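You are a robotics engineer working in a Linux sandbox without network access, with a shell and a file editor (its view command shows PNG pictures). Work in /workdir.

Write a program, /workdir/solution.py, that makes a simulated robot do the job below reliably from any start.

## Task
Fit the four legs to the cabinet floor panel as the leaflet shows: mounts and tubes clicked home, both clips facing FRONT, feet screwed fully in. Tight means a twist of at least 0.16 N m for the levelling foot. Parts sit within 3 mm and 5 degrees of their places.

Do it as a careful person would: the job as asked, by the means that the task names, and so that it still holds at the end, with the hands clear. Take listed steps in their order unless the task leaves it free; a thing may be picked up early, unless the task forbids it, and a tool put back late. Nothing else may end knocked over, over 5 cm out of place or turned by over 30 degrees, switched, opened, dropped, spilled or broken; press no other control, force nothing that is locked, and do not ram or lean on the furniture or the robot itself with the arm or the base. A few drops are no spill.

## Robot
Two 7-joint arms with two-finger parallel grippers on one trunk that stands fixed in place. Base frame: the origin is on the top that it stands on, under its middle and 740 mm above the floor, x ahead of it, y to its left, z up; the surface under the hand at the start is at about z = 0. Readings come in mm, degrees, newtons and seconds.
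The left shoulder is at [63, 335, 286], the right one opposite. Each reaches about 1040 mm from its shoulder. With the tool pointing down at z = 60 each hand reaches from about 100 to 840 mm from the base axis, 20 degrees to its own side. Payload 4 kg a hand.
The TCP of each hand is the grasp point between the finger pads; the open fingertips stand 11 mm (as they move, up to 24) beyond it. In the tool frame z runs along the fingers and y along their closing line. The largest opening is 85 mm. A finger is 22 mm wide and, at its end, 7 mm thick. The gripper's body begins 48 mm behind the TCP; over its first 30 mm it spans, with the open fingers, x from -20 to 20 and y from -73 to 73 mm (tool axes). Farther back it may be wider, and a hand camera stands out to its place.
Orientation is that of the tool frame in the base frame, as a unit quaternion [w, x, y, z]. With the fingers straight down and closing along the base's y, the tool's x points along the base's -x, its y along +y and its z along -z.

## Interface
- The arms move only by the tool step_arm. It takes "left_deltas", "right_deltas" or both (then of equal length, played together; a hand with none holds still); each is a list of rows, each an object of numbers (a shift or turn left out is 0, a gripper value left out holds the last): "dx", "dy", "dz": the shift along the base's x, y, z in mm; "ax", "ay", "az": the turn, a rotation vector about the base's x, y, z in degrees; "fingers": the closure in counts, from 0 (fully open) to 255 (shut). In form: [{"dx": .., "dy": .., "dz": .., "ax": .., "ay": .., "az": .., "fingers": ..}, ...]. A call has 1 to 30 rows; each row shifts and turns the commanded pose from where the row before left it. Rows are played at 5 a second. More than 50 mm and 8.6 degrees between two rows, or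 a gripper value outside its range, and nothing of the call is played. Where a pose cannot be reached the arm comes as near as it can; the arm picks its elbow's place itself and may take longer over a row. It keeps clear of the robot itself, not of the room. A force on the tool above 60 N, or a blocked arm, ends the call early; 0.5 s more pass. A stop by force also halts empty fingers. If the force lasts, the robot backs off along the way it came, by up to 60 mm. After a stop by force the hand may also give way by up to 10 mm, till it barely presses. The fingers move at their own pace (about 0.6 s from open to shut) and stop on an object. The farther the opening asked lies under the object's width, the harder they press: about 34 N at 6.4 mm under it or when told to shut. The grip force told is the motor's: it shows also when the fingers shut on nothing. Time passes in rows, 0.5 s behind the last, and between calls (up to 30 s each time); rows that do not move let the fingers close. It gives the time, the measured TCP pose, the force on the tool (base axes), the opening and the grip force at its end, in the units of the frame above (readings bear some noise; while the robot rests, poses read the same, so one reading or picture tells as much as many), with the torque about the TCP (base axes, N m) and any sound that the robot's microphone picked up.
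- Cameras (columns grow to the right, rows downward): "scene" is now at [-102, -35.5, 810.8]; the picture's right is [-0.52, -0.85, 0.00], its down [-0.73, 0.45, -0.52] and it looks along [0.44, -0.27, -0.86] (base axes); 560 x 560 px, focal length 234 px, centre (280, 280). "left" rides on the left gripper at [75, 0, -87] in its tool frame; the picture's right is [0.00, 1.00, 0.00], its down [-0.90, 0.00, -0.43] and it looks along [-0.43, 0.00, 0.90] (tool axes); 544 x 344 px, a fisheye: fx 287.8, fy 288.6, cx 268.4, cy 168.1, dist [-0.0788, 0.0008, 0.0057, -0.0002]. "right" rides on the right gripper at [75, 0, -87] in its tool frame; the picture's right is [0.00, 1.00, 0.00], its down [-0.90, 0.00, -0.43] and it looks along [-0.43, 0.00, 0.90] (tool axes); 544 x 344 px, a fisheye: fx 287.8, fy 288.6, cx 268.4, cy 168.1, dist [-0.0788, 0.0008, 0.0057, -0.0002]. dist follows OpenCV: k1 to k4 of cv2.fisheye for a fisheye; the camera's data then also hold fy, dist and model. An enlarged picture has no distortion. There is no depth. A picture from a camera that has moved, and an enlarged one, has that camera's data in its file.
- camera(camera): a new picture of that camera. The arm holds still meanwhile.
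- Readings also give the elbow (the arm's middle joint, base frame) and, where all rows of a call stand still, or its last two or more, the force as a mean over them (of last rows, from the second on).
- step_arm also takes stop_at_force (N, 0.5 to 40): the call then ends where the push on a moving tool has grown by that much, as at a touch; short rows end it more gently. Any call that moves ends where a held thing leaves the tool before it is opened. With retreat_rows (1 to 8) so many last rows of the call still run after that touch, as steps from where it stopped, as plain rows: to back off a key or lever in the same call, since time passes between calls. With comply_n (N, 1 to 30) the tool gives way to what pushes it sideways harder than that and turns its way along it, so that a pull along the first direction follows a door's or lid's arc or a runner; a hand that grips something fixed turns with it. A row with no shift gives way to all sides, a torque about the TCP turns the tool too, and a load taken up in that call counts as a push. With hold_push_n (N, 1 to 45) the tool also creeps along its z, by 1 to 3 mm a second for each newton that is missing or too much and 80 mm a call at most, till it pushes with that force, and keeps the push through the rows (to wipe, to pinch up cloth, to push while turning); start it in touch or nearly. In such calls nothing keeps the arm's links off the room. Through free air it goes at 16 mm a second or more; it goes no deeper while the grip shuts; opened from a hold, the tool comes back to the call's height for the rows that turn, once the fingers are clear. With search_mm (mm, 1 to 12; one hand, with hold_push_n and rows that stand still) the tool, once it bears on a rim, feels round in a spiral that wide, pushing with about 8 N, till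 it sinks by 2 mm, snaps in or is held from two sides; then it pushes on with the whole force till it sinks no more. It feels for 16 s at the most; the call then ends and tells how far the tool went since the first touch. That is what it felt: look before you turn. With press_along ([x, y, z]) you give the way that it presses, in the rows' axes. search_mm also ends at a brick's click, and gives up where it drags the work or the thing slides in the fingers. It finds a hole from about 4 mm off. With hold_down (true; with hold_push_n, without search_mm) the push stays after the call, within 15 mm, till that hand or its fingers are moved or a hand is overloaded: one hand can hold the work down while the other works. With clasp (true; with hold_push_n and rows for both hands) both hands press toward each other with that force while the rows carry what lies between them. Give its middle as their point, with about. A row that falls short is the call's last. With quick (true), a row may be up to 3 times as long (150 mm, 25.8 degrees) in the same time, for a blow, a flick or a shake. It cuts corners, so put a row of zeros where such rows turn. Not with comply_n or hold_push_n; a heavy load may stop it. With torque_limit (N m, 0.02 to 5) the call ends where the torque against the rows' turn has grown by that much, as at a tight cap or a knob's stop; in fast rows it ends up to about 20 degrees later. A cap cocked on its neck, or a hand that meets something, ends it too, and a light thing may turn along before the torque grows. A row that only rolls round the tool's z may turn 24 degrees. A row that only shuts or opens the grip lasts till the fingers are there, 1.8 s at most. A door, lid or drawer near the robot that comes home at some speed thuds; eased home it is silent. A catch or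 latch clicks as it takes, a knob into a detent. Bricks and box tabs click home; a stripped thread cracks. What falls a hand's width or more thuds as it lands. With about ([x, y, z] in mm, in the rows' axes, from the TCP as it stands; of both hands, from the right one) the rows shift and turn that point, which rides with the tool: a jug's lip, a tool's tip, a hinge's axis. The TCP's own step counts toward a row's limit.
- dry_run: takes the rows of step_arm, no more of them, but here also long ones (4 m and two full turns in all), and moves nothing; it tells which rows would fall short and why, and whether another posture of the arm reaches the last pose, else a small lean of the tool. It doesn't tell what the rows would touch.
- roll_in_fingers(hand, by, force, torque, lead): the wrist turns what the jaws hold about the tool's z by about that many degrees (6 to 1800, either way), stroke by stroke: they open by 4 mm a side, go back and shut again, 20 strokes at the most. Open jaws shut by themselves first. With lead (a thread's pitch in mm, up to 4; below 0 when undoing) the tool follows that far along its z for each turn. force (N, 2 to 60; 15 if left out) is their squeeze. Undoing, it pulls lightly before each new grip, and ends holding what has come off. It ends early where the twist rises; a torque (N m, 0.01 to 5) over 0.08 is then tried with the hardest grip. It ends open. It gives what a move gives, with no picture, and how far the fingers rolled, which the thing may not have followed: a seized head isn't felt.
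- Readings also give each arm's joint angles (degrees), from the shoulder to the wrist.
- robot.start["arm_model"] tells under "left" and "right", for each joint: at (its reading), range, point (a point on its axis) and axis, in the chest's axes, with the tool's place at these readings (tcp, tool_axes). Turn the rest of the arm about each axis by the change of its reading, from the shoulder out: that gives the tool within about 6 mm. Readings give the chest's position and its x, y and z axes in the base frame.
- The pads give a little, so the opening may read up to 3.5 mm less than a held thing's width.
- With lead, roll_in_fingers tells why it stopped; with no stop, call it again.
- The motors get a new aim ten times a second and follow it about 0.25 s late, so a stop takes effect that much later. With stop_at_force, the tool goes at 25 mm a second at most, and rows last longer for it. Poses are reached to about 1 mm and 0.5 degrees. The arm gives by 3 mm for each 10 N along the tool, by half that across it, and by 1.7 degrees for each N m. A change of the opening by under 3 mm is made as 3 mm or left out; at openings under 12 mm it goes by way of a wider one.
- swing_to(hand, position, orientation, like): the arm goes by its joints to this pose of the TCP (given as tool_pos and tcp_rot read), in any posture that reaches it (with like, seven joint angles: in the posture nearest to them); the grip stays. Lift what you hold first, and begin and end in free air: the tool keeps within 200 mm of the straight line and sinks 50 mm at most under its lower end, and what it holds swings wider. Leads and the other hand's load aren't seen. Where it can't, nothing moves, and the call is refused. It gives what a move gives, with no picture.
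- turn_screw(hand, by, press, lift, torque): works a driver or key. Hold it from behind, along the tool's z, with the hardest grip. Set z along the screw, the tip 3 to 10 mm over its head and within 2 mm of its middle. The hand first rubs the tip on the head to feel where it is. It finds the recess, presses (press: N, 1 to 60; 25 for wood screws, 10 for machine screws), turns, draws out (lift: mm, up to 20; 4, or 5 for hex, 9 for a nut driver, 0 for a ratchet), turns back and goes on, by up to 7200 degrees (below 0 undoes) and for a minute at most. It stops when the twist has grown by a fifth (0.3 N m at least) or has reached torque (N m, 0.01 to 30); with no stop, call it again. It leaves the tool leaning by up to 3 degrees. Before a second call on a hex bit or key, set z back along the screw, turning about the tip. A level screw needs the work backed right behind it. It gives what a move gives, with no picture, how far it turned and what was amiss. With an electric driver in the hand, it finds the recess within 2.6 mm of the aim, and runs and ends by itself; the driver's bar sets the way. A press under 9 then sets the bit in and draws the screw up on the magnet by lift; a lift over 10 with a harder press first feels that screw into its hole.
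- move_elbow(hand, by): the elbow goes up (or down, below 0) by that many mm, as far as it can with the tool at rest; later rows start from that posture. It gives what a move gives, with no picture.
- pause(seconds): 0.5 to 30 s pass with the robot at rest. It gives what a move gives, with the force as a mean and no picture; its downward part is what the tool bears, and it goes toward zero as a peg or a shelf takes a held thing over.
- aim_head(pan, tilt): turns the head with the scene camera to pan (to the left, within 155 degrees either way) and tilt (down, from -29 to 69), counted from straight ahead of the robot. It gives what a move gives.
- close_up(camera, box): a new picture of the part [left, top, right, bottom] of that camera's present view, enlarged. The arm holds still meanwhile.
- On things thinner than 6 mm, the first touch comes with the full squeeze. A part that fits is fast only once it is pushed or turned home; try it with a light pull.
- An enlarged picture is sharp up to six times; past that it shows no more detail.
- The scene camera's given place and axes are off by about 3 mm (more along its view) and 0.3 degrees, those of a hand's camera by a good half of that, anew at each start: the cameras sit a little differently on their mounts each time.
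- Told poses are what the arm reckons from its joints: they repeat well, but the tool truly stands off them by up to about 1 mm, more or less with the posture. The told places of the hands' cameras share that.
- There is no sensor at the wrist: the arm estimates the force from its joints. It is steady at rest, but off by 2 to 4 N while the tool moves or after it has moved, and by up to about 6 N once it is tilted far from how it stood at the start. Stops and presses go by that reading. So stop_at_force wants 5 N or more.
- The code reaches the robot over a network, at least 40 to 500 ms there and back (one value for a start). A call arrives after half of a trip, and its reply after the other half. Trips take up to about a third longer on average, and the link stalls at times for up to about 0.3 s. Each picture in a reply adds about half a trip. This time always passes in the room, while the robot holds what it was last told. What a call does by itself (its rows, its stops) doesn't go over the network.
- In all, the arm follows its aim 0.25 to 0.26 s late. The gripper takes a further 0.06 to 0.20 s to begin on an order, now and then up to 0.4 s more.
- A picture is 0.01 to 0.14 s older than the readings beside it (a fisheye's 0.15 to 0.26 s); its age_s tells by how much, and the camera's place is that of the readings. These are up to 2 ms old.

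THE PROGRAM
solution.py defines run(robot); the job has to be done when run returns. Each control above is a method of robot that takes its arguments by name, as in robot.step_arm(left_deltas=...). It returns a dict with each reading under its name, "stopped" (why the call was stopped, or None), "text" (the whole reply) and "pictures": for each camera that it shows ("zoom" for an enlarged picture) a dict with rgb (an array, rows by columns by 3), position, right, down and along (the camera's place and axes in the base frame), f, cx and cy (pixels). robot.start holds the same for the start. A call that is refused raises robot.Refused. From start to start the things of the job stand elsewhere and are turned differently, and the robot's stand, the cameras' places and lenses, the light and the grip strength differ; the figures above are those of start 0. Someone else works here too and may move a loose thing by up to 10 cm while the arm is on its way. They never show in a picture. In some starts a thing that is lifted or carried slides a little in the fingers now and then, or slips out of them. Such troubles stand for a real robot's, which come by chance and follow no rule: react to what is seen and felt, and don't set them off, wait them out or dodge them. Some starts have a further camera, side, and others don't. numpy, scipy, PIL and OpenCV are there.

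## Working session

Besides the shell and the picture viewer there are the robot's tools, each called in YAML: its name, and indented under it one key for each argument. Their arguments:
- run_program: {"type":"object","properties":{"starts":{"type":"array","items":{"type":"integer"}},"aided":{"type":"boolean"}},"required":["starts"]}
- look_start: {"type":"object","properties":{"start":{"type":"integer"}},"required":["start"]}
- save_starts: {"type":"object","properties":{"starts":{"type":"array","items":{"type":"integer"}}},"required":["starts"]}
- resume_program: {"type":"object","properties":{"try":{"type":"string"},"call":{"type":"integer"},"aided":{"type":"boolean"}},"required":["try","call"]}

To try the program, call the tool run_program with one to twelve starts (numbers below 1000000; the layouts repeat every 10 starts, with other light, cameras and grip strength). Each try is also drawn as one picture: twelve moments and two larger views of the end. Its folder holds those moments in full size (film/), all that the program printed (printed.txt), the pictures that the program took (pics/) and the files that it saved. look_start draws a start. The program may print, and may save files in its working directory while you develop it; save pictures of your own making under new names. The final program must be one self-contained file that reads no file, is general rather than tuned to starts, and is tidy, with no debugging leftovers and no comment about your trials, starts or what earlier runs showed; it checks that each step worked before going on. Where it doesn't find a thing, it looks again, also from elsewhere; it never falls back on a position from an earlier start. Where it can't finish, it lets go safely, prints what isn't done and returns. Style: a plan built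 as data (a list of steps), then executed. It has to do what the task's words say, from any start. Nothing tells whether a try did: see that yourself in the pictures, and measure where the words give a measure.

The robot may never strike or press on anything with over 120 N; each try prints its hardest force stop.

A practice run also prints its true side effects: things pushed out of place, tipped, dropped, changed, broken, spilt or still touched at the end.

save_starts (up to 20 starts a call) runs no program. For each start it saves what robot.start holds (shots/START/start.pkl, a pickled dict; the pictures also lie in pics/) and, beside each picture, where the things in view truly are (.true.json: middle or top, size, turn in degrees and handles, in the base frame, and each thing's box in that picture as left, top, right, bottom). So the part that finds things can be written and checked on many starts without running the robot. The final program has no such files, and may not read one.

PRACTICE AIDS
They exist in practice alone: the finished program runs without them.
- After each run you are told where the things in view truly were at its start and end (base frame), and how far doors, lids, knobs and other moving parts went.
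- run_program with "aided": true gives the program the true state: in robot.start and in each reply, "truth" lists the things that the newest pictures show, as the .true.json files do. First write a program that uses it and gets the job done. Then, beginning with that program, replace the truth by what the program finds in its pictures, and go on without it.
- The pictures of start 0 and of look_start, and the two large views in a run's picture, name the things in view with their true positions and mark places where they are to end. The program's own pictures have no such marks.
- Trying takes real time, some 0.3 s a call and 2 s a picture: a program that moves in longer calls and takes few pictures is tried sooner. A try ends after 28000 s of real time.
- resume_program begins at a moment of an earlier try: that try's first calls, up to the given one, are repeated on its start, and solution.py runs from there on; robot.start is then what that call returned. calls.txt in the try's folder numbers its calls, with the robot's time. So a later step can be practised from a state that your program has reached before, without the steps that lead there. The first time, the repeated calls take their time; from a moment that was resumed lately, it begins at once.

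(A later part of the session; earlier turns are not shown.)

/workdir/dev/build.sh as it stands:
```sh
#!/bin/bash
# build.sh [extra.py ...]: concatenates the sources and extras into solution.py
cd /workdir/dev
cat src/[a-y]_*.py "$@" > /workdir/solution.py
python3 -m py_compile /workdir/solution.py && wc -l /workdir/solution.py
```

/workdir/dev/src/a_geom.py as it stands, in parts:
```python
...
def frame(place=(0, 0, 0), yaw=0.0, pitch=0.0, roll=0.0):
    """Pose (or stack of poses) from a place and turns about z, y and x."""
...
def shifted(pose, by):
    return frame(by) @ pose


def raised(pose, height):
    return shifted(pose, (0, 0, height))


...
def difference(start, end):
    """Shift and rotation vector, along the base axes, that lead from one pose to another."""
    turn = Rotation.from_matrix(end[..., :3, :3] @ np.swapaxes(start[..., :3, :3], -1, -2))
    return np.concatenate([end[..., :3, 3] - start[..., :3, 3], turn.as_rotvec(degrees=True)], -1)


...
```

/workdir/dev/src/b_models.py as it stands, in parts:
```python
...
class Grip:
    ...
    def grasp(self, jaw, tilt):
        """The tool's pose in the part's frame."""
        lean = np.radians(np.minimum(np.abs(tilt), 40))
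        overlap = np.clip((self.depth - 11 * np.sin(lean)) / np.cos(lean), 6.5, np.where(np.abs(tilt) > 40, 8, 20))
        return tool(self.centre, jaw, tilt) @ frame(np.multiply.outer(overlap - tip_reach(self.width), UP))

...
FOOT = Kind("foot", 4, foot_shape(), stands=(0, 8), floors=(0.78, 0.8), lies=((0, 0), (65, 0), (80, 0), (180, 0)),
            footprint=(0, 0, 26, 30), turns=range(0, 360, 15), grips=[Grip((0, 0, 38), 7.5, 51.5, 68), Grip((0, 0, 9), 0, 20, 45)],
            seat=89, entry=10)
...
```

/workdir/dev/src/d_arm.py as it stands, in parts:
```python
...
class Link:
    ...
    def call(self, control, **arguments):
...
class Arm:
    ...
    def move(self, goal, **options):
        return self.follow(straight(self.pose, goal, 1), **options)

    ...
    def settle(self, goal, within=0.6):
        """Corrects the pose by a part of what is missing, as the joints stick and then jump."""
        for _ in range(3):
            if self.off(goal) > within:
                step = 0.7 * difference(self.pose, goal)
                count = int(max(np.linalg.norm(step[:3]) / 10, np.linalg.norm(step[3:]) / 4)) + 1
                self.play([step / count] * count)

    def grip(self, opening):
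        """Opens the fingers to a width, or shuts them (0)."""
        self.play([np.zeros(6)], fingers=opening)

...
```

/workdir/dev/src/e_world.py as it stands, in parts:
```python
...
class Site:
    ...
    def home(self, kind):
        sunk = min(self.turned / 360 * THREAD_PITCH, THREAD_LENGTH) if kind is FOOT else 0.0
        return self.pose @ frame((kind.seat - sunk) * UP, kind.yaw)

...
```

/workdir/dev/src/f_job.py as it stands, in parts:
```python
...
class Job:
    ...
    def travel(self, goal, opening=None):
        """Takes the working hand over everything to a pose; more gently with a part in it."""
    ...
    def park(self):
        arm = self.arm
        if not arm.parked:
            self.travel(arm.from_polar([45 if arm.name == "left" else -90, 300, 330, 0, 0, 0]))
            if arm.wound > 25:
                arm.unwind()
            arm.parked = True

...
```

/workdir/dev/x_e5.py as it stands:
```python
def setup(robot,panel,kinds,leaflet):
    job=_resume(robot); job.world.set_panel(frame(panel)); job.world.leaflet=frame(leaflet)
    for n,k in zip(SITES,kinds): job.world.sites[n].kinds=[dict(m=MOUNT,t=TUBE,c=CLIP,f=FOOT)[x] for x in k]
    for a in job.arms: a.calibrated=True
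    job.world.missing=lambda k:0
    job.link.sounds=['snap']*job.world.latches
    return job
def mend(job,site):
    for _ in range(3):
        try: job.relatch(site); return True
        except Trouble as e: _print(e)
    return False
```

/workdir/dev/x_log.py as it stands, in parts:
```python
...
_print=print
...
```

```bash
cd /workdir/dev && cat src/f_job.py
```

```text
# ---------------------------------------------------------------- the job

TILTS = np.array([0, 7, -7, 14, -14, 22, -22, 30, -30, 38, -38, 45, -45, 52, -52])
SPOTS = [(0, 0), (-80, 0), (0, 95), (0, -95)]  # free places on the panel
ABOVE = 60.0  # the hand looks at a part from this far over its grasp
BARRED = 100.0  # the cost of a pose that must not be used
TIGHT = 0.3  # N m; well over what the foot needs and well under what unlatches its mount


def cost(arm, poses, opening, obstacles, least=0.0):
    """How awkward each tool pose is for an arm."""
    lifted = poses.copy()
    lifted[..., 2, 3] = np.maximum(poses[..., 2, 3], 205)
    strain = np.maximum(arm.strain(poses), 0.9 * arm.strain(lifted))
    gap = np.full(strain.shape, -5.0)
    gap[strain <= 1] = clearance(poses[strain <= 1], hand_balls(opening), obstacles + [arm.neighbour]) - least
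    return 6 * strain ** 2 + 4 * np.exp(-np.maximum(gap, -5) / 6) + BARRED * (gap < 0)


class Job:
    def __init__(self, robot):
        self.link = Link(robot)
        self.arms = [Arm(self.link, name) for name in ("right", "left")]
        self.world = World([arm.shoulder for arm in self.arms])
        self.arm, self.held, self.hold = self.arms[0], None, None  # the working arm, its part and its grip

    # ------------------------------------------------------------ travelling

    def travel(self, goal, opening=None):
        """Takes the working hand over everything to a pose; more gently with a part in it."""
        arm = self.arm
        if opening is not None and abs(arm.width - opening) > 3:
            arm.grip(opening)
        stop = arm.follow(arm.route(goal, self.world.hazards()), mm=22 if self.held else 40)
        self.check_hold()
        if stop:
            raise Trouble(f"the {arm.name} arm was stopped on its way: {stop}")
        arm.lift_elbow()
        arm.settle(goal, 1.5)
        if arm.off(goal) > 4:
            raise Trouble(f"the {arm.name} hand fell short of its goal")

    def park(self):
        arm = self.arm
        if not arm.parked:
            self.travel(arm.from_polar([45 if arm.name == "left" else -90, 300, 330, 0, 0, 0]))
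            if arm.wound > 25:
                arm.unwind()
            arm.parked = True

    def use(self, arm):
        """Makes an arm the working one, with the other out of its way."""
        if arm is not self.arm:
            self.park()
            self.arm = arm
        if arm.wound > 70:
            self.park()

    def clear_away(self):
        for arm in self.arms[::-1] if self.arm is self.arms[1] else self.arms:
            self.use(arm)
        self.park()

    def fit_arms(self):
        return [arm for arm in self.arms if arm.calibrated]

    # ------------------------------------------------------------ finding

    def views(self):
        """Views of the whole bench, one after the other: from the head, then from each hand."""
        self.clear_away()
        lens = self.link.call("camera", camera="scene")["pictures"]["scene"]
        head = self.overview = View(lens)
        gaze = head.eye - head.pose[:3, 2] * head.eye[2] / head.pose[2, 2]
        for across in (0, 380, -380):
            self.park()
            patch = gaze + [(x, y + across, 20) for x in (-300, 300) for y in (-220, 220)]
            yield View(self.link.close_up("scene", lens, head.pose, patch, 90))
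        for arm, bearings in zip(self.arms, ((-105, -55, 0, 55), (0, -55))):
            for bearing in bearings:
                for tilt in (0, -25):
                    self.use(arm)
                    self.travel(arm.from_polar([bearing, 350, 310, 0, tilt, 0]), 85)
                    yield arm.look()

    def survey(self):
        """Finds the panel, the leaflet and the loose parts."""
        world, waiting = self.world, []
        for view in self.views():
            waiting.append(view)
            if world.panel is None:
                panel = find_panel(view)
                if panel is None:
                    continue
                world.set_panel(panel)
                leaflet, score = find_leaflet(self.overview, panel)
                world.leaflet = leaflet if score > 0.4 else None
            while waiting:
                world.take_in(waiting.pop())
            if all(world.missing(kind) <= 0 for kind in KINDS):
                break
        if world.panel is None:
            raise Trouble("the panel was not found")
        world.infer_holders()

    def lookouts(self, place, distance):
        """Takes a hand to two poses in turn from which its camera sees a place from different sides."""
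        options = []
        for arm in self.fit_arms():
            poses = tool((0, 0, 0), *np.meshgrid(np.arange(0, 360, 15), (-15, 0, 15, 30))).reshape(-1, 4, 4)
            camera = poses @ arm.mounting
            poses[:, :3, 3] = place - camera[:, :3, 3] - distance * camera[:, :3, 2]
            costs = cost(arm, poses, 85, self.world.hazards(), 15) + lean_of(camera @ FINGERS_DOWN) / 15
            pairs = costs[:, None] + costs + np.maximum(35 - between(camera[:, None, :3, 2], camera[:, :3, 2]), 0)
            options.append((pairs.min() + 6 * (arm is not self.arm), arm, poses[list(divmod(pairs.argmin(), len(poses)))]))
        worst, arm, poses = min(options, key=lambda option: option[0])
        for pose in poses if worst < BARRED else ():
            self.use(arm)
            self.travel(pose, 85)
            yield arm

    def inspect(self, kind, place):
        """Looks closely from two sides for a part that lies in any way; tells whether it is there."""
        box = place + [(x, y, 0) for x in (-62, 62) for y in (-62, 62)]
        views = [arm.look(box) for arm in self.lookouts(place, 270)]
        for view in views:
            view.blockers += [(part.kind.shape, part.pose) for part in self.world.parts()]
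        pose, score = locate(views, kind, place) if views else (None, 0.0)
        if score < 0.5 or self.world.explained(Part(kind, pose), pose[:3, 3] + 500 * UP):
            return False
        self.world.loose.append(Part(kind, pose, strayed=True))
        return True

    def look_round(self, kind, near=None):
        """Looks for a part anew: round a place first, then all over the bench."""
        sights, tried = [(self.views(), CELLS)], []
        if near is not None:
            close = CELLS[np.linalg.norm((CELLS - near)[:, :2], axis=1) < 230]
            sights.insert(0, ((arm.look() for arm in self.lookouts(near * [1, 1, 0], 370)), close))
        for views, cells in sights:
            for view in views:
                for pose in list(self.world.finds(view, kind, kind.tumbles(), cells))[:4]:
                    place = Part(kind, pose).middle
                    if all(np.linalg.norm(place - other) > 25 for other in tried):
                        tried.append(place)
                        if self.inspect(kind, place):
                            return

    def sight(self, shape, guess, spread, slack, least, pivot=0.0, blockers=()):
        """The pose of a thing that stands within `slack` of a guess, from a close-up; else None."""
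        points = apply(guess, shape.table[::4, :3])
        view = self.arm.look(np.vstack([points + (x, y, 0) for x in (-slack, slack) for y in (-slack, slack)]))
        view.blockers += blockers
        turns = np.array((0, -8, 8, -16, 16) if spread[5] > 5 else (0,))
        poses = frame(guess[:3, 3], turns) @ shifted(guess, -guess[:3, 3])
        starts = search(view, shape, poses, grid(slack, 2.0), 2)
        pose, score, count = refit([view], shape, starts + [guess], spread, frame(apply(starts[0], pivot * UP)))
        return pose if score > least and count > shape.least / 2 else None

    def calibrate(self, name):
        """Finds how a hand's camera sits, by looking at holes or at a mount from several sides."""
        arm, world, options = next(arm for arm in self.arms if arm.name == name), self.world, []
        targets = [(HOLE_PAIR, site.pose, 0) for site in world.sites.values()]
        for shape, pose, top in targets + [(MOUNT.shape, part.pose, MOUNT.top) for part in world.lying(MOUNT)]:
            yaws = arm.polar(tool(pose[:3, 3], 0))[0] + np.arange(-115, 116, 10)
            poses = tool(apply(pose, np.outer(top + np.array([120, 70]), UP))[:, None], yaws)
            free = np.flatnonzero(cost(arm, poses, 85, world.obstacles(), 10).max(0) < BARRED)
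            if len(free) > 8:
                chosen = poses[[0, 1, 0, 1], free[np.linspace(len(free) - 1, 0, 4).astype(int)]]
                options.append((arm.strain(chosen).max() - len(free) / 6 + (top > 0), chosen, shape, pose))
        for _, poses, shape, pose in sorted(options, key=lambda option: option[0]):
            views, points = [], apply(pose, shape.table[::4, :3])
            self.use(arm)
            for goal in poses:
                self.travel(goal, 85)
                views.append(arm.look(np.vstack([points + (x, y, 0) for x in (-10, 10) for y in (-10, 10)])))
            correction = calibrate(views, shape, search(views[0], shape, [pose], grid(12, 2.0))[0])
            if correction is not None:
                arm.mounting, arm.calibrated = arm.mounting @ correction, True
                return
        if arm is self.arms[0]:
            raise Trouble(f"the {name} camera could not be calibrated")

    # ------------------------------------------------------------ choosing grasps

    def place_costs(self, arm, kind, site, grasps):
        """For each of the part's like turns and each grasp: the tool's last pose and its cost."""
        poses = (site.home(kind) @ frame(yaw=np.array(kind.turns)))[:, None] @ grasps
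        return poses, cost(arm, poses, kind.grip.opening, self.world.obstacles(site))

    def best_grasps(self, kind, poses, site, but=None):
        """For a part at each pose: the cost, the arm and the grasp that bring it to a site best."""
        jaws, tilts, grasps = kind.grip.choices(TILTS)
        options = []
        for arm in self.fit_arms():
            placing = self.place_costs(arm, kind, site, grasps)[1].min(0) + abs(tilts) / 8 + kind.blindness(jaws, tilts)
            rows = [placing + cost(arm, pose @ grasps, kind.grip.opening, self.world.obstacles(but)) for pose in poses]
            options.append([(row.min() + 2 * (arm is not self.arm), arm, grasps[row.argmin()]) for row in rows])
        return [min(ways, key=lambda way: way[0]) for ways in zip(*options)]

    def choose(self, parts, site):
        """The part for a site, such that the other parts suit the other sites too; its best grasp."""
        kind = parts[0].kind
        sites = [site] + [other for other in self.world.sites.values()
                          if other is not site and kind in other.needs and kind not in other.kinds]
        options = [[self.best_grasps(kind, [part.pose], place, part)[0] for part in parts] for place in sites]
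        costs = np.minimum([[option[0] for option in row] for row in options], BARRED)
        costs[0] += [(2 + 60 * part.strayed) * part.tries - 150 * part.strayed - 1000 for part in parts]
        index = linear_sum_assignment(costs)[1][0]
        return parts[index], options[0][index]

    def resting_places(self, kind, site, but=None):
        """Free poses on the panel for a part, and how hard it is to get it from each to a site."""
        poses = np.array([self.world.panel @ frame((*spot, 0), yaw) @ shifted(rest, -apply(rest, kind.shape.middle) * [1, 1, 0])
                          for spot in SPOTS for rest, yaws in kind.tumbles() for yaw in yaws[::2]])
        corners = np.c_[kind.shape.corners[::2], np.zeros(len(kind.shape.corners[::2]))]
        others = [part.obstacle() for part in self.world.parts(but)] + self.world.robot
        poses = poses[clearance(poses, corners, others) > 6]
        costs = np.array([option[0] for option in self.best_grasps(kind, poses, site, but)])
        toppling = 3.0 * (apply(poses, kind.shape.middle)[:, 2] > PANEL_TOP + 33)
        return poses, np.minimum(costs + toppling, 50 + lean_of(poses) / 6)

    # ------------------------------------------------------------ picking and setting down

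    def pick(self, kind, site):
        """Takes a part in the grip that fits it; a part that lies ill for that is turned over."""
        if not self.world.lying(kind):
            self.look_round(kind)
        if not self.world.lying(kind):
            raise Trouble(f"no {kind.name} was found")
        part, (awkward, arm, grasp) = self.choose(self.world.lying(kind), site)
        part.tries += 1
        if awkward >= BARRED:
            self.turn_over(part, site)
            raise Trouble(f"the {kind.name} had to be laid down another way")
        self.take(part, arm, kind.grip, grasp)
        self.sight_load(first=True)

    def turn_over(self, part, site):
        places, prospects = self.resting_places(part.kind, site, part)
        obstacles, options = self.world.obstacles(part), []
        for arm in self.fit_arms():
            for grip in part.kind.grips:
                grasps = grip.choices(np.arange(-180, 180, 7.5))[2]
                taking = cost(arm, part.pose @ grasps, grip.opening, obstacles)
                for index in np.flatnonzero(taking < BARRED):
                    total = taking[index] + prospects + cost(arm, places @ grasps[index], grip.opening, obstacles, -2)
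                    options.append((total.min(), arm, grip, grasps[index], places[total.argmin()]))
        awkward, arm, grip, grasp, place = min(options, key=lambda option: option[0], default=(BARRED,) * 5)
        if awkward >= BARRED:
            raise Trouble(f"the {part.kind.name} cannot be reached")
        self.take(part, arm, grip, grasp)
        self.lay_down(place)

    def take(self, part, arm, grip, grasp):
        """Looks at a part once more, grips it and lifts it."""
        kind, upright = part.kind, lean_of(part.pose) < 10
        self.use(arm)
        self.travel(raised(part.pose @ grasp, ABOVE), grip.opening)
        spread = [2, 2, 5 if kind is FOOT and upright else 1, 0.01, 0.01, 0.01 if upright and len(kind.turns) > 2 else 6]
        pose = self.sight(kind.standing if upright else kind.shape, part.pose, spread, 14, 0.45)
        if pose is None:
            self.world.loose.remove(part)
            self.look_round(kind, part.middle)
            raise Trouble(f"the {kind.name} was not where it had been seen")
        part.pose = pose
        goal = pose @ grasp
        arm.move(raised(goal, ABOVE - 10), rest=0)
        stop = arm.move(goal, mm=5, stop_at_force=12)
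        if not stop:
            arm.settle(goal, 0.8)
            arm.grip(0)
        self.world.loose.remove(part)
        self.held, self.hold, arm.load = part, grip, (kind.shape, inverse(arm.pose) @ pose)
        if stop or abs(arm.width - grip.width + 0.7) > 3:
            self.let_go(ABOVE)
            self.find_again(kind, part.middle, part.tries)
            raise Trouble(f"the fingers missed the {kind.name}")
        arm.move(raised(arm.pose, 40), mm=8)
        self.check_hold()

    def find_again(self, kind, place, tries=0):
        if self.inspect(kind, place):
            self.world.loose[-1].tries = tries
        else:
            self.look_round(kind, place)

    def lay_down(self, pose):
        """Sets the held part down at a pose and sees how it has come to lie."""
        arm, kind = self.arm, self.held.kind
        goal = pose @ inverse(arm.load[1])
        self.travel(raised(goal, 40))
        arm.move(raised(goal, 8), mm=8, stop_at_force=8)
        arm.move(raised(goal, -4), mm=1.5, stop_at_force=6)
        self.let_go(ABOVE)
        self.find_again(kind, Part(kind, pose).middle)

    def set_aside(self, site):
        """Lays the held part on the panel, so that it can be gripped anew."""
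        places, prospects = self.resting_places(self.held.kind, site)
        costs = cost(self.arm, places @ inverse(self.arm.load[1]), self.hold.opening, self.world.obstacles(), -2)
        self.lay_down(places[np.argmin(prospects + costs)])

    def let_go(self, height):
        """Opens the fingers and rises."""
        arm = self.arm
        self.held, arm.load = None, None
        arm.grip(self.hold.opening)
        arm.move(raised(arm.pose, height), mm=20)

    def check_hold(self):
        """Notices a part that has left the fingers, and looks for it."""
        arm = self.arm
        if self.held:
            if arm.width < self.hold.width - 8 or arm.reading("finger_force") < 5:
                kind, self.held, arm.load = self.held.kind, None, None
                arm.move(raised(arm.pose, 30), mm=15)
                self.look_round(kind, arm.pose[:3, 3])
                raise Trouble(f"the {kind.name} slipped out of the fingers")

    def sight_load(self, first=False):
        """Measures how the part sits in the fingers."""
        arm, kind = self.arm, self.held.kind
        guess = arm.pose @ arm.load[1]
        points = apply(guess, kind.shape.table[::4, :3])
        view = arm.look(np.vstack([points + 6 * UP, points - 12 * UP]), load=False)
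        axes = arm.pose.copy()
        axes[:3, 3] = apply(guess, kind.grip.centre)
        turns = np.arange(-45, 45, 7.5) if first and kind is TUBE else (0,)
        spread = [2, 0.7, 2, 0.5, 3, 0.01 if kind is FOOT else 5]
        pose, score, _ = refit([view], kind.shape, [guess @ frame(yaw=turn) for turn in turns], spread, axes)
        if score < 0.4:
            raise Trouble(f"the {kind.name} in the fingers could not be made out")
        arm.load = (kind.shape, inverse(arm.pose) @ pose)

    # ------------------------------------------------------------ fitting

    def placement(self, site):
        """The turn of the held part on its site that suits the arm best, or None."""
        arm, kind = self.arm, self.held.kind
        poses, costs = self.place_costs(arm, kind, site, inverse(arm.load[1])[None])
        costs = costs[:, 0] + abs(arm.polar(poses[:, 0])[:, 3] - arm.polar(arm.pose)[3]) / 120
        return kind.turns[np.argmin(costs)] if costs.min() < BARRED else None

    def goal(self, site, turn):
        return site.home(self.held.kind) @ frame(yaw=turn) @ inverse(self.arm.load[1])

    def viewpoint(self, site, goal):
        """A pose near the site from which the camera sees its mouth past the held part."""
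        arm, kind = self.arm, self.held.kind
        shape, pose = site.target()
        ahead = frame(yaw=yaw_of(goal @ FINGERS_DOWN))
        options = []
        for shift in [(x, y, z) for x in (0, -35, -55, -75, -95) for y in (0, -45, 45) for z in (25, 55)]:
            candidate = shifted(goal, apply(ahead, shift) + kind.entry * UP)
            view = View(arm.lens, candidate @ arm.mounting, arm.blockers(candidate))
            rows = view.edges(shape, pose)[0]
            seen = rows[rows[:, 2] > shape.table[:, 2].max() - 1, 11].sum()
            hindrance = cost(arm, candidate, kind.grip.width, self.world.obstacles(), 12)
            options.append((seen, hindrance + np.linalg.norm(shift) / 60, candidate))
        most = max(option[0] for option in options) + 1e-9
        return min(options, key=lambda option: option[1] - 15 * option[0] / most)[2]

    def sight_site(self, site):
        """Measures where the mouth of a site is."""
        shape, pose = site.target()
        spread = [2, 2, 0.7, 0.01, 0.01, 0.01 if TUBE in site.kinds else 2]
        found = self.sight(shape, pose, spread, 10, 0.4)
        if found is None:
            raise Trouble("the place for the part could not be made out")
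        moved = found @ inverse(pose) @ site.pose
        site.pose = frame(np.r_[moved[:2, 3], PANEL_TOP], yaw_of(moved))

    def sink(self, height):
        """Lowers the held part to a height of the TCP, feeling round where it catches; tells if it got there."""
        arm = self.arm
        arm.move(raised(arm.pose, -12), mm=1.2, rest=0, stop_at_force=8)
        for _ in range(3):
            if arm.pose[2, 3] > height + 2.5:
                arm.move(raised(arm.pose, height - 3 - arm.pose[2, 3]), mm=2.5, stop_at_force=8)
            self.check_hold()
            caught = arm.pose[2, 3]
            if caught < height + 4.5:
                return True
            arm.push(12, search_mm=2.5)
            if arm.pose[2, 3] > caught - 5:
                break
        arm.push(2, 3)
        return arm.pose[2, 3] < height + 4.5

    def insert(self, site):
        """Brings the held part into its place and clicks it home."""
        arm, kind = self.arm, self.held.kind
        turn = self.placement(site)
        if turn is None or self.hold is not kind.grip or self.held.tries > 4:
            self.set_aside(site)
            raise Trouble(f"the {kind.name} has to be gripped anew")
        self.held.tries += 1
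        self.travel(self.viewpoint(site, self.goal(site, turn)))
        self.sight_load()
        self.sight_site(site)
        goal = self.goal(site, turn)
        hover = raised(goal, kind.entry + 4)
        arm.follow(np.array([arm.pose, raised(hover, 14), hover]), mm=12)
        arm.settle(hover)
        self.check_hold()
        seated = self.sink(goal[2, 3])
        if seated and kind.push:
            arm.press(kind.push, self.world.latches + 1)
            seated = self.link.latches > self.world.latches
        if not seated:
            arm.move(raised(arm.pose, hover[2, 3] + 16 - arm.pose[2, 3]), mm=6)
            self.check_hold()
            raise Trouble(f"the {kind.name} did not go home")
        self.let_go(kind.entry + ABOVE - 10 if kind is CLIP else ABOVE)
        site.kinds.append(kind)

    def relatch(self, site):
        """Clicks a leg home again if it has been heard to unlatch, by a grip on its tube from the side."""
        if self.link.latches >= self.world.latches:
            return
        _, tilts, grasps = SIDE_GRIP.choices(np.arange(-70, 71, 5))
        ways = (site.home(TUBE) @ grasps)[:, None] @ frame(np.outer([-110, -70, -35, 0], UP))
        options = []
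        for arm in self.fit_arms():
            costs = cost(arm, ways, SIDE_GRIP.opening, self.world.obstacles(), 3).max(1) + abs(tilts) / 10
            options.append((costs.min() + 2 * (arm is not self.arm), arm, ways[costs.argmin()]))
        awkward, arm, way = min(options, key=lambda option: option[0])
        if awkward >= BARRED:
            raise Trouble("the unlatched leg cannot be reached")
        self.use(arm)
        self.travel(way[0], SIDE_GRIP.opening)
        if not arm.move(way[-1], mm=6, stop_at_force=8):
            arm.settle(way[-1])
            arm.grip(0)
            arm.press(TUBE.push, self.world.latches)
            arm.grip(SIDE_GRIP.opening)
        arm.move(way[0], mm=12)
        if self.link.latches < self.world.latches:
            raise Trouble("the leg is not latched")

    def fit_part(self, kind, name):
        site = self.world.sites[name]
        if kind not in site.kinds:
            if self.held is None:
                self.pick(kind, site)
            self.use(self.arm)
            self.insert(site)
        self.relatch(site)

    # ------------------------------------------------------------ screwing

    def strokes(self, site):
        """The arm, the tilt and the span of yaws that turn a site's foot best."""
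        options = []
        lowest = site.pose @ frame((FOOT.seat - THREAD_LENGTH) * UP)
        for arm in self.fit_arms():
            yaws = arm.polar(tool(site.pose[:3, 3], 0))[0] - yaw_of(site.pose) + np.arange(-125, 126, 5)
            for tilt in TILTS:
                poses = lowest @ FOOT.grip.grasp(yaws, tilt)
                free = cost(arm, poses, FOOT.grip.opening, self.world.obstacles(site), 10) < BARRED
                for first, end in np.flatnonzero(np.diff(np.r_[0, free, 0])).reshape(-1, 2):
                    low, high = yaws[[first, end - 1]]
                    options.append((high - low - 6 * abs(tilt) - 60 * (arm is not self.arm), arm, tilt, low, high))
        if not options:
            raise Trouble("the foot cannot be reached")
        return max(options, key=lambda option: option[0])[1:]

    def screw(self, name):
        """Turns a foot in, stroke by stroke, till it is tight. Bearing down keeps the mount latched."""
        site = self.world.sites[name]
        arm, tilt, low, high = self.strokes(site)
        self.use(arm)
        self.hold, full = FOOT.grip, THREAD_LENGTH / THREAD_PITCH * 360

        def path(first, last):
            return site.home(FOOT) @ FOOT.grip.grasp(np.linspace(first, last, 2 + int(abs(last - first) / 4)), tilt)

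        def turn(span, pace, **options):
            """Turns the gripped foot on, and tells whether the twist stopped it."""
            before = yaw_of(arm.pose) - yaw_of(site.pose)
            stop = arm.follow(path(before, before - span), mm=10, degrees=pace, hold_push_n=8, press_along=DOWN, **options)
            site.turned += float(span / 2 - wrap(yaw_of(arm.pose) - yaw_of(site.pose) - before + span / 2))
            return stop

        self.travel(raised(path(high, high)[0], 40), FOOT.grip.opening)
        pose = self.sight(FOOT.shape, site.home(FOOT), [2, 2, 3, 1, 1, 0.01], 6, 0.45, FOOT.top)
        if pose is None:
            raise Trouble("the foot could not be made out")
        site.pose = shifted(site.pose, (apply(pose, FOOT.top * UP) - site.pose[:3, 3]) * [1, 1, 0])
        arm.move(path(high, high)[0], mm=10)
        tight = False
        while not tight and site.turned < full + 720:
            arm.settle(path(high, high)[0])
            slack, start = arm.twist(), site.turned
            arm.grip(0)
            quick = min(high - low, full - 120 - site.turned)
            stop = turn(quick, 10, torque_limit=0.45) if quick > 10 else None
            rest = high - low - (site.turned - start)
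            if not stop and rest > 20:
                stop = turn(rest - 8, 1.5, torque_limit=0.3)
            for _ in range(8 if stop else 0):
                twist = arm.twist()
                if twist - slack > TIGHT + 0.05:
                    break
                turn(0.7, 1.5)
            arm.grip(FOOT.grip.opening)
            tight = bool(stop) and twist - arm.twist() > TIGHT and site.turned > full - 180
            if not tight:
                arm.follow(path(high - (site.turned - start), high), degrees=8 if tilt else 20)
        self.let_go(40)
        if not tight:
            raise Trouble("the foot does not get tight")


PLAN = ([("find the panel and the parts", Job.survey, ())]
        + [(f"calibrate the {name} hand's camera", Job.calibrate, (name,)) for name in ("left", "right")]
        + [(f"click the {name} {kind.name} home", Job.fit_part, (kind, name)) for kind in (MOUNT, TUBE) for name in SITES]
        + [(f"slide the {name} clip on", Job.fit_part, (CLIP, name)) for name in SITES if name.startswith("front")]
        + [step for name in SITES for step in ((f"set the {name} foot in", Job.fit_part, (FOOT, name)),
                                               (f"screw the {name} foot tight", Job.screw, (name,)))]
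        + [("take the hands away", Job.clear_away, ())])


def run(robot):
    job = Job(robot)
    for number, (title, action, arguments) in enumerate(PLAN):
        for _ in range(10):
            try:
                action(job, *arguments)
                break
            except Trouble as trouble:
                print(f"{title}: {trouble}")
        else:
            print("Not done: " + "; ".join(step[0] for step in PLAN[number:]))
            return
    print("All four legs are fitted.")
```

```bash
cd /workdir/dev && cat x_log.py x_model.py x_res.py x_e5.py sq.sh lg.sh ov.sh
```

```text
import time as _t, traceback as _tb, pickle as _pk
np.set_printoptions(suppress=True,precision=1,linewidth=220)
_F=open('log.txt','a'); _J=[None]
def _show(T): return np.r_[T[:3,3],angles(T)]
def _log(*a):
    _F.write('%6.1f '%_J[0].link.readings['clock']+' '.join(str(x) for x in a)+'\n'); _F.flush()
def _truth(p,r=70):
    return ' '.join('%s(%d,%d,%d)%d/%d'%(t['name'][-4:],*t['centre'],t['yaw'],t['tilt']) for t in _J[0].link.readings.get('truth',[]) if 'centre' in t and np.hypot(t['centre'][0]-p[0],t['centre'][1]-p[1])<r and t['name'][-4:] in('ount','tube','clip','foot'))
_init=Job.__init__
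def _i(self,robot): _init(self,robot); _J[0]=self; self.link.n=0
Job.__init__=_i
_call=Link.call
def _c(self,control,**kw):
    r=_call(self,control,**kw); self.n+=1
    a=_J[0].arm; o={k[:9]:(round(v,2) if isinstance(v,float) else v) for k,v in kw.items() if not k.endswith('deltas') and k not in('press_along','position','orientation','like')}
    heard=[l for l in r['text'].splitlines() if l.startswith('heard')]
    if control not in('close_up','camera'):
        rows=kw.get(a.name+'_deltas',[])
        _log('  #%d'%self.n,control[:4],a.name[0],len(rows),o or '',_show(a.pose@FINGERS_DOWN),'F',np.array(a.reading('ft_force')),'T',[round(x,2) for x in a.reading('torque')],'w',a.reading('width'),'J',*[int(x) for x in a.reading('joint angles')],(r['stopped'] or '')[:70],'OOR' if 'out of reach' in r['text'] else '',*heard,_truth(a.pose[:3,3],45))
    return r
Link.call=_c
_LF=[]
_fit=refit
def refit(views,shape,*a,**k):
    r=_fit(views,shape,*a,**k); _LF.append((views[0],shape,r)); return r
def _pack(v): return dict(pose=v.pose,picture={a:b for a,b in v.picture.items() if a!='rgb'},jpg=cv2.imencode('.png',v.picture['rgb'])[1],blockers=[(([k.name for k in KINDS if k.shape is s]+['finger'])[0],p) for s,p in v.blockers if s is not LEAFLET])
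_locate=locate
def locate(views,kind,place):
    t=_t.time(); r=_locate(views,kind,place); j=_J[0]
    _pk.dump(dict(views=[_pack(v) for v in views],kind=kind.name,place=place,fit=r,truth=j.link.readings.get('truth')),open('l%03d.pkl'%j.link.n,'wb'))
    _log('locate',kind.name,place,'->',Part(kind,r[0]).middle,'lean %.0f score %.2f %.0fs'%(lean_of(r[0]),r[1],_t.time()-t),_truth(place)); return r
_finds=World.finds
def _f(self,view,kind,rests,cells=CELLS):
    if len(rests)<3: return _finds(self,view,kind,rests,cells)
    t=_t.time(); r=list(_finds(self,view,kind,rests,cells)); j=_J[0]
    _pk.dump(dict(views=[_pack(view)],kind=kind.name,cells=cells,known=[(p.kind.name,p.pose) for p in self.parts()],truth=j.link.readings.get('truth')),open('f%03d.pkl'%j.link.n,'wb'))
    _log('finds',kind.name,'%.0fs'%(_t.time()-t),*['%s/%.0f'%(Part(kind,p).middle.round(),lean_of(p)) for p in r[:5]]); return r
World.finds=_f
def _keep(tag):
    if not _LF: return ''
    v,s,(p,sc,n)=max(_LF,key=lambda x:x[2][1]); k=_J[0].link.n
    im=(255*(v.picture['rgb']/255.)**0.7).astype(np.uint8)[:,:,::-1].copy()
    rows,px,_=v.edges(s,p)
    for r,q in zip(rows,px): cv2.circle(im,(int(q[0]*16),int(q[1]*16)),18,[(0,255,0),(0,0,255),(255,128,0)][int(r[9])],-1,cv2.LINE_AA,4)
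    cv2.imwrite('o%03d_%s.jpg'%(k,tag),im)
    _pk.dump(dict(pose=v.pose,picture={a:b for a,b in v.picture.items() if a!='rgb'},jpg=cv2.imencode('.png',v.picture['rgb'])[1],tool=_J[0].arm.pose,width=_J[0].arm.width,fit=p,truth=_J[0].link.readings.get('truth'),score=sc,kind=[k.name+w for k in KINDS for w,x in(('',k.shape),('_standing',k.standing)) if x is s][:1],load=_J[0].arm.load and _J[0].arm.load[1]),open('v%03d_%s.pkl'%(k,tag),'wb'))
    return 'score %.2f n %d'%(sc,n)
def _wrap(cls,name,after=None,keep=False):
    f=getattr(cls,name)
    def g(self,*a,**k):
        _LF.clear(); job=_J[0]
        if not after: _log(name.upper(),*[getattr(x,'name',x if isinstance(x,str) else '') for x in a])
        try: r=f(self,*a,**k)
        except Trouble as e:
            _log(name,'TROUBLE',e,_keep(name) if keep else ''); raise
        if after: _log(name,after(job,r,*a),_keep(name) if keep else '')
        return r
    setattr(cls,name,g); return f,g
_wrap(Job,'sight',lambda j,r,s,g,*a:'None' if r is None else '%s d %s'%(_show(r),difference(g,r)),True)
_wrap(Job,'sight_load',lambda j,r,*a:'%s contact %s'%(j.held.kind.name,np.r_[apply(FINGERS_DOWN@j.arm.load[1],j.held.kind.grip.centre),angles(inverse(FINGERS_DOWN@j.arm.load[1]))]),True)
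_wrap(Job,'calibrate',lambda j,r,*a:j.arm.mounting[:3,3])
_wrap(Job,'choose',lambda j,r,*a:'%s %s grasp %s cost %.1f'%(r[1][1].name,_show(r[0].pose),angles(r[1][2]@FINGERS_DOWN),r[1][0]))
_wrap(Job,'strokes',lambda j,r,*a:(r[0].name,)+tuple(np.round(r[1:]).tolist()))
_wrap(World,'take_in',lambda j,r,*a:' '.join('%s%d'%(k.name[0],k.count-j.world.missing(k)) for k in KINDS))
for _n in('look_round','turn_over','set_aside','lay_down'): _wrap(Job,_n)
def _step(title,f):
    def g(job,*a):
        _log('=====',title,'call',job.link.n); f(job,*a)
        if f is Job.survey: _log(' '.join('%s(%d,%d,%d)'%(p.kind.name[0],*p.pose[:3,3]) for p in job.world.loose))
    return g
PLAN=[(t,_step(t,f),a) for t,f,a in PLAN]
_run=run
_said=[]
_print=print
def print(*a):
    t=' '.join(map(str,a))
    if t.startswith('Not done'): t=t[:50]
    if t not in _said: _said.append(t); _print(t)
def run(robot):
    t0=_t.time()
    try: _run(robot)
    except Exception: print(_tb.format_exc()[-700:])
    j=_J[0]; print('sim %.0f real %.0f calls %d'%(j.link.readings['clock'],_t.time()-t0,j.link.n),''.join(s[0] for s in j.link.sounds))
MODEL={'left': {'at': [32.67, 44.07, -11.43, 45.16, 7.92, 91.31, 139.29], 'range': [[-175.0, 175.0], [-126.0, 126.0], [-175.0, 175.0], [2.0, 145.0], [-175.0, 175.0], [-117.0, 117.0], [-175.0, 175.0]], 'point': [[60.0, 330.0, -128.3], [62.9, 334.5, 0.0], [189.5, 260.9, 151.2], [308.5, 177.1, 303.2], [462.3, 36.3, 308.9], [542.4, -32.9, 311.4], [542.3, -33.1, 143.9]], 'axis': [[0.0, 0.0, -1.0], [0.5398, 0.8418, 0.0], [0.5855, -0.3755, 0.7185], [0.649, 0.7482, -0.1379], [0.7573, -0.6527, 0.0232], [0.6528, 0.7575, -0.0002], [0.0001, -0.0003, -1.0]], 'slides': [False, False, False, False, False, False, False], 'tcp': [542.3, -33.2, 1.9], 'tool_axes': [[-1.0, 0.0007, -0.0001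], [0.0007, 1.0, -0.0003], [0.0001, -0.0003, -1.0]]}, 'right': {'at': [-22.7, 22.23, 24.29, 75.66, -9.03, 84.0, -133.7], 'range': [[-175.0, 175.0], [-126.0, 126.0], [-175.0, 175.0], [2.0, 145.0], [-175.0, 175.0], [-117.0, 117.0], [-175.0, 175.0]], 'point': [[60.0, -330.0, -128.3], [57.9, -335.0, 0.0], [128.9, -371.5, 194.8], [206.8, -397.8, 388.5], [354.4, -543.3, 365.7], [427.3, -619.4, 354.6], [427.4, -619.2, 187.1]], 'axis': [[0.0, 0.0, 1.0], [0.3859, 0.9226, 0.0], [-0.349, 0.146, -0.9257], [0.703, 0.6939, -0.1556], [-0.6868, 0.7193, 0.1048], [0.7233, 0.6906, 0.0005], [-0.0001, -0.0006, 1.0]], 'slides': [False, False, False, False, False, False, False], 'tcp': [427.4, -619.1, 45.1], 'tool_axes': [[-1.0, 0.0005, -0.0001], [0.0005, 1.0, 0.0006], [0.0001, 0.0006, -1.0]]}}
def _resume(robot):
    pics={}
    for n in ('right','left'): pics[n]=robot.camera(camera=n)['pictures'][n]
    robot.start['pictures']=pics
    if 'arm_model' not in robot.start: robot.start['arm_model']=MODEL
    return Job(robot)
def setup(robot,panel,kinds,leaflet):
    job=_resume(robot); job.world.set_panel(frame(panel)); job.world.leaflet=frame(leaflet)
    for n,k in zip(SITES,kinds): job.world.sites[n].kinds=[dict(m=MOUNT,t=TUBE,c=CLIP,f=FOOT)[x] for x in k]
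    for a in job.arms: a.calibrated=True
    job.world.missing=lambda k:0
    job.link.sounds=['snap']*job.world.latches
    return job
def mend(job,site):
    for _ in range(3):
        try: job.relatch(site); return True
        except Trouble as e: _print(e)
    return False
#!/bin/bash
sed "s/ \+/ /g; s/\[ /[/g; s/'//g; s/ step//; s/, press_along: \[0, 0, -1\]//; s/stopped in row \([0-9]*\)[^:]*: the force on the tool changed.*pose now l[a-z]*/STOP\1/; s/stopped in row \([0-9]*\)[^:]*: the torque grew[^(]*  */TSTOP\1 /; s/stop_at_force/saf/; s/sight_load/L/; s/ contact//; s/score/s/; s/^.*016_start//; s/log.txt.//" | cut -c1-${1:-170}
#!/bin/bash
# lg.sh run from_regex nlines
grep -m1 -A$3 -- "$2" /workdir/runs/$1/log.txt | grep -v 'PICK\|INSERT' | sed "s/ \+/ /g; s/\[ /[/g; s/stopped in row \([0-9]*\)[^:]*: the force on the tool changed.*pose now l[a-z]*/STOP\1/; s/, 'press_along': \[0, 0, -1\]//; s/'//g; s/stop_at_force/saf/; s/sight_load/L/; s/ contact//; s/ step//; s/score/s/" | cut -c1-${4:-200}
#!/bin/bash
# ov.sh cols size files...
python3 - "$@" <<'P'
import sys,cv2,numpy as np
cols,size=int(sys.argv[1]),int(sys.argv[2]); ims=[]
for f in sys.argv[3:]:
    i=cv2.imread(f); k=size/max(i.shape[:2]); i=cv2.resize(i,None,fx=k,fy=k,interpolation=cv2.INTER_AREA)
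    cv2.putText(i,'/'.join(f.split('/')[-2:])[-34:],(3,13),0,0.42,(0,255,255),1,cv2.LINE_AA); ims.append(i)
h=max(i.shape[0] for i in ims)
W=np.zeros((h*((len(ims)+cols-1)//cols),size*cols,3),np.uint8)
for k,i in enumerate(ims): W[h*(k//cols):h*(k//cols)+i.shape[0],size*(k%cols):size*(k%cols)+i.shape[1]]=i
cv2.imwrite('/workdir/pics/m1.png',W)
P
```

resume_program:
  try: "runs/031_start26"
  call: 248
  aided: true

```text
start 26: the program ran to its end; ended at 1136 s after 368 calls; force stops 0; side effects: none; picture: runs/034_start26/film.png
truly, at the start (base frame, mm): toe kick clip middle [469.0, 60.0, 14.0], turned -80.0 degrees; toe kick clip middle [498.0, 155.0, 14.0], turned -118.0 degrees; leg mount middle [357.0, 103.0, 28.0], turned 19.0 degrees; leg tube middle [495.0, -390.0, 55.0], turned -88.0 degrees; levelling foot middle [548.0, -471.0, 22.0], turned 100.0 degrees; leg mount middle [331.0, 178.0, 28.0], turned 19.0 degrees; leg tube middle [415.0, -393.0, 55.0], turned -88.0 degrees; levelling foot middle [418.0, -473.0, 30.0], turned -88.0 degrees; leg mount middle [249.0, 65.0, 28.0], turned 19.0 degrees; leg tube middle [335.0, -396.0, 55.0], turned -88.0 degrees; levelling foot middle [338.0, -476.0, 30.0], turned -88.0 degrees; leg mount middle [223.0, 141.0, 28.0], turned 19.0 degrees; leg tube middle [255.0, -399.0, 55.0], turned -88.0 degrees; levelling foot middle [77.0, -453.0, 22.0], turned 134.0 degrees; drilled block middle [377.0, -435.0, 15.0], turned -88.0 degrees; cabinet floor panel middle [370.0, -180.0, 10.0], turned -90.0 degrees
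truly, at the end (base frame, mm): toe kick clip middle [292.0, -85.0, 62.0], turned -88.0 degrees; toe kick clip middle [292.0, -274.0, 62.0], turned -88.0 degrees; leg mount middle [457.0, -84.0, 28.0], turned -90.0 degrees; leg tube middle [457.0, -274.0, 73.0], turned -90.0 degrees; levelling foot middle [548.0, -471.0, 22.0], turned 100.0 degrees; leg mount middle [457.0, -274.0, 28.0], turned -90.0 degrees; leg tube middle [457.0, -84.0, 73.0], turned -90.0 degrees; levelling foot middle [418.0, -473.0, 30.0], turned -88.0 degrees; leg mount middle [297.0, -84.0, 28.0], turned -90.0 degrees; leg tube middle [297.0, -84.0, 73.0], turned 0.0 degrees; levelling foot middle [457.0, -84.0, 131.0], turned -30.0 degrees; leg mount middle [297.0, -274.0, 28.0], turned -89.0 degrees; leg tube middle [297.0, -274.0, 73.0], turned 0.0 degrees; levelling foot middle [77.0, -453.0, 22.0], turned 134.0 degrees; cabinet floor panel middle [372.0, -179.0, 10.0], turned -90.0 degrees; leaflet middle [650.0, -187.0, 133.0], turned -90.0 degrees
0 x 4 ps d [1.6 0.5 0.1] first [-1.1 -2.6 -0.3] last [-2.5 -2.7  0. ] [0. 2.]
0 -x 4 ps d [-1.7 -0.5  0.1] first [0.  0.2 0.4] last [2.5 1.5 0.1] [-1.  0.]
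0 y 6 p d [ 0.6  2.2 -0.5] first [-0.2  0.   0.1] last [-0.4 -4.1  0.6] [-1. -0.]
0 rx 2 p d [ 0.1 -0.3  0.3] first [-0.6 -0.5 -0.8] last [-0.5 -0.4 -0.9] [ 0. -1.]
12 x 5 p d [2.1 0.3 0.2] first [-1.6 -2.3 11.2] last [-4.6 -1.7 11.8] [0. 1.]
12 -x 9  d [-0.9  0.1  0.2] first [-3.  -2.1 11.4] last [ 2.  -1.3 10. ] [-0. -1.]
12 y 5 p d [ 0.6  0.9 -0.1] first [-2.9 -1.9 11.4] last [-2.5 -3.6 11.4] [-0.  0.]
12 rx 4 p d [0.2 0.1 0.3] first [-2.4 -1.5  9.7] last [-1.3 -1.6  9.1] [-3. -0.]
24 x 0 p d [0.8 0.6 0. ] first [-5.3 -4.1 22.2] last [-5.3 -4.1 22.2] [-1.  2.]
the leg is not latched
24 -x 9  d [0.1 0.6 0. ] first [-5.4 -3.8 21.8] last [ 0.9 -2.8 19.4] [-0.  0.]
24 y 9  d [ 0.6  1.  -0.7] first [-5.1 -2.1 22. ] last [-6.9 -7.9 23.8] [-5.  0.]
24 rx 9  d [ 0.2 -0.4  1.8] first [-6.8 -4.4 22.7] last [-4.6 -3.2 22.1] [-5.  1.]
```

```bash
cd /workdir/dev && grep -h "strokes (" /workdir/runs/031_start*/log.txt | awk '{print $3,$4,$6-$5}' | sort | uniq -c
cat > x_e6.py <<'E'
def run(robot):
    job=setup(robot,(376,-179,19),('mtf','mt','mtc','mtc'),(558,-187,0)); a=job.arm; L=job.link
    s=job.world.sites['back left']; job.hold=FOOT.grip
    s.pose=shifted(s.pose,(0.7,0.5,0))
    def at(y): return s.home(FOOT)@FOOT.grip.grasp(y,0)
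    def foot():
        t=L.call('camera',camera='right').get('truth')
        return [(x['centre'][2],x['yaw']) for x in t if x['name'].endswith('foot') and x['centre'][2]>100]
    first=True
    for force,dx,tilt in ((2,0,0),(2,2,0),(2,3.5,0),(2,0,2),(4,0,0),(4,2,0),(4,0,2),(15,0,0),(15,2,0)):
        g=shifted(at(0),(dx,0,0))@frame(roll=tilt)
        job.travel(raised(g,40),68); a.move(g,mm=10); a.settle(g)
        n=len(L.sounds); t0=L.readings['clock']; f0=foot()
        r=L.call('roll_in_fingers',hand='right',by=300,force=force,lead=4); f1=foot(); p1=difference(g,a.pose); t1=L.readings['clock']
        if first: _print([l for l in r['text'].splitlines() if not l.startswith(('left','right','chest','head '))],a.width); first=False
        z=''.join(x[0] for x in L.sounds[n:]); n=len(L.sounds)
        r=L.call('roll_in_fingers',hand='right',by=-300,force=force); f2=foot()
        z+='|'+''.join(x[0] for x in L.sounds[n:])
        _print(force,dx,tilt,z,f0,f1,f2,p1,'%.0fs'%(t1-t0))
        a.grip(68); a.move(raised(at(0),40),mm=20)
        if not mend(job,s): return
E
./build.sh x_log.py x_model.py x_res.py x_e5.py x_e6.py
```

```text
      1 ('left', 0.0, 175
      2 ('left', 0.0, 250
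     32 ('right', 0.0, 250
      2 ('right', 14.0, 100
1757 /workdir/solution.py
```

resume_program:
  try: "runs/031_start26"
  call: 248
  aided: true

```text
start 26: the program crashed; ended at 582 s after 12 calls; force stops 0; side effects: none; picture: runs/035_start26/film.png
truly, at the start (base frame, mm): toe kick clip middle [469.0, 60.0, 14.0], turned -80.0 degrees; toe kick clip middle [498.0, 155.0, 14.0], turned -118.0 degrees; leg mount middle [357.0, 103.0, 28.0], turned 19.0 degrees; leg tube middle [495.0, -390.0, 55.0], turned -88.0 degrees; levelling foot middle [548.0, -471.0, 22.0], turned 100.0 degrees; leg mount middle [331.0, 178.0, 28.0], turned 19.0 degrees; leg tube middle [415.0, -393.0, 55.0], turned -88.0 degrees; levelling foot middle [418.0, -473.0, 30.0], turned -88.0 degrees; leg mount middle [249.0, 65.0, 28.0], turned 19.0 degrees; leg tube middle [335.0, -396.0, 55.0], turned -88.0 degrees; levelling foot middle [338.0, -476.0, 30.0], turned -88.0 degrees; leg mount middle [223.0, 141.0, 28.0], turned 19.0 degrees; leg tube middle [255.0, -399.0, 55.0], turned -88.0 degrees; levelling foot middle [77.0, -453.0, 22.0], turned 134.0 degrees; drilled block middle [377.0, -435.0, 15.0], turned -88.0 degrees; cabinet floor panel middle [370.0, -180.0, 10.0], turned -90.0 degrees
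truly, at the end (base frame, mm): toe kick clip middle [291.0, -85.0, 62.0], turned -88.0 degrees; toe kick clip middle [292.0, -275.0, 62.0], turned -88.0 degrees; leg mount middle [456.0, -84.0, 28.0], turned -90.0 degrees; leg tube middle [456.0, -274.0, 73.0], turned -90.0 degrees; levelling foot middle [548.0, -471.0, 22.0], turned 100.0 degrees; leg mount middle [456.0, -274.0, 28.0], turned -90.0 degrees; leg tube middle [456.0, -84.0, 73.0], turned -90.0 degrees; levelling foot middle [418.0, -473.0, 30.0], turned -88.0 degrees; leg mount middle [296.0, -84.0, 28.0], turned -90.0 degrees; leg tube middle [296.0, -84.0, 73.0], turned 0.0 degrees; levelling foot middle [456.0, -84.0, 131.0], turned -28.0 degrees; leg mount middle [296.0, -274.0, 28.0], turned -89.0 degrees; leg tube middle [296.0, -274.0, 73.0], turned 0.0 degrees; levelling foot middle [77.0, -453.0, 22.0], turned 134.0 degrees; cabinet floor panel middle [371.0, -179.0, 10.0], turned -90.0 degrees; leaflet middle [650.0, -187.0, 133.0], turned -90.0 degrees
['clock: 562.6', 'fingers rolled: 300.0', 'strokes: 3'] 76.0
2 0 0 | [(131.0, -28.0)] [(127.0, 32.0)] [(131.0, -28.0)] [  -0.7   -0.5   -2.6   -0.6    0.1 -120.1] 23s
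Traceback (most recent call last):
  File "solution.py", line 1748, in run
    job.travel(raised(g,40),68); a.move(g,mm=10); a.settle(g)
    ~~~~~~~~~~^^^^^^^^^^^^^^^^^
  File "solution.py", line 1132, in travel
    raise Trouble(f"the {arm.name} arm was stopped on its way: {stop}")
<run_path>.Trouble: the right arm was stopped on its way: out of reach
```

```bash
cd /workdir/dev && cat /workdir/runs/035_start26/log.txt | ./sq.sh 220
```

```text
 537.6 #1 r 4 [456.4 -83.6 198.9 0.2 -0.2 0.2] F [-0.7 0.9 2.1] T [-0.1, -0.19, -0.02] w 68.7 J 18 28 -19 91 10 61 -40 ount(456,-84,28)-90/0 tube(456,-84,73)-90/0 foot(456,-84,131)-28/0
 539.5 #2 r 5 [456.5 -83.9 159.6 0.2 0. -0.3] F [0.2 1. 1.7] T [-0.12, -0.02, 0.04] w 68.7 J 19 31 -18 94 11 55 -41 ount(456,-84,28)-90/0 tube(456,-84,73)-90/0 foot(456,-84,131)-28/0
 562.6 #4 roll r 0 {hand: right, by: 300, force: 2, lead: 4} [456. -84. 156.9 -120.1 -0.3 -0.3] F [-0.4 2.3 0.6] T [-0.27, -0.11, 0.0] w 76.0 J 56 34 39 96 -24 59 -129 ount(456,-84,28)-90/0 tube(456,-84,73)-90/0 foot(456
 575.2 #6 roll r 0 {hand: right, by: -300, force: 2} [455.6 -84.1 159.9 -179.8 -0.3 0.1] F [-0.5 0.6 -0.5] T [0.0, -0.04, 0.05] w 74.8 J 3 38 -45 94 30 61 122 ount(456,-84,28)-90/0 tube(456,-84,73)-90/0 foot(456,-84,131)
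 577.2 #8 r 1 [455.6 -84.1 159.8 -179.8 -0.3 0.1] F [-0.5 0.6 -0.6] T [0.0, -0.05, 0.05] w 68.7 J 3 38 -45 94 30 61 122 ount(456,-84,28)-90/0 tube(456,-84,73)-90/0 foot(456,-84,131)-28/0
 581.0 #9 r 25 [454.4 -84.2 178.9 -90.3 -0.3 0.2] F [-1.1 0.7 0.7] T [0.03, -0.22, 0.07] w 68.7 J -1 83 -117 92 81 117 175 OOR ount(456,-84,28)-90/0 tube(456,-84,73)-90/0 foot(456,-84,131)-28/0
 582.0 #10 r 14 [453.7 -84. 179.1 -89.9 -0.2 0.2] F [-0.5 0.5 0.8] T [0.02, -0.19, 0.05] w 68.7 J -1 83 -117 92 81 117 175 OOR ount(456,-84,28)-90/0 tube(456,-84,73)-90/0 foot(456,-84,131)-28/0
```

```bash
cd /workdir/dev && cat > x_e6.py <<'E'
def run(robot):
    job=setup(robot,(376,-179,19),('mtf','mt','mtc','mtc'),(558,-187,0)); a=job.arm; L=job.link
    s=job.world.sites['back left']; job.hold=FOOT.grip
    s.pose=shifted(s.pose,(0.7,0.5,0))
    def at(y): return s.home(FOOT)@FOOT.grip.grasp(y,0)
    def foot():
        t=L.call('camera',camera='right').get('truth')
        return [int(x['yaw']) for x in t if x['name'].endswith('foot') and x['centre'][2]>100][0]
    for force,dx,tilt in ((2,0,0),(2,2,0),(2,-3.5,0),(2,0,2),(2,0,-3),(4,0,0),(4,2,0),(4,-3.5,0),(4,0,2),(15,0,0),(15,2,0),(15,0,2)):
        g=shifted(at(125),(dx,0,0))@frame(roll=tilt)
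        if a.wound>50: job.park()
        job.travel(raised(g,40),68); a.move(g,mm=10); a.settle(g)
        n=len(L.sounds); t0=L.readings['clock']; f0=foot()
        r=L.call('roll_in_fingers',hand='right',by=200,force=force,lead=4); f1=foot(); p1=difference(g,a.pose); t1=L.readings['clock']; k=r.get('strokes')
        z=''.join(x[0] for x in L.sounds[n:]); n=len(L.sounds)
        r=L.call('roll_in_fingers',hand='right',by=-200,force=force); f2=foot()
        z+='|'+''.join(x[0] for x in L.sounds[n:])
        _print(force,dx,tilt,z,k,(f0-f1)%360,(f2-f1)%360,p1[:3],'%.0fs'%(t1-t0))
        a.grip(68); a.move(raised(a.pose,40),mm=20)
        if not mend(job,s): return
E
./build.sh x_log.py x_model.py x_res.py x_e5.py x_e6.py
```

```text
1756 /workdir/solution.py
```

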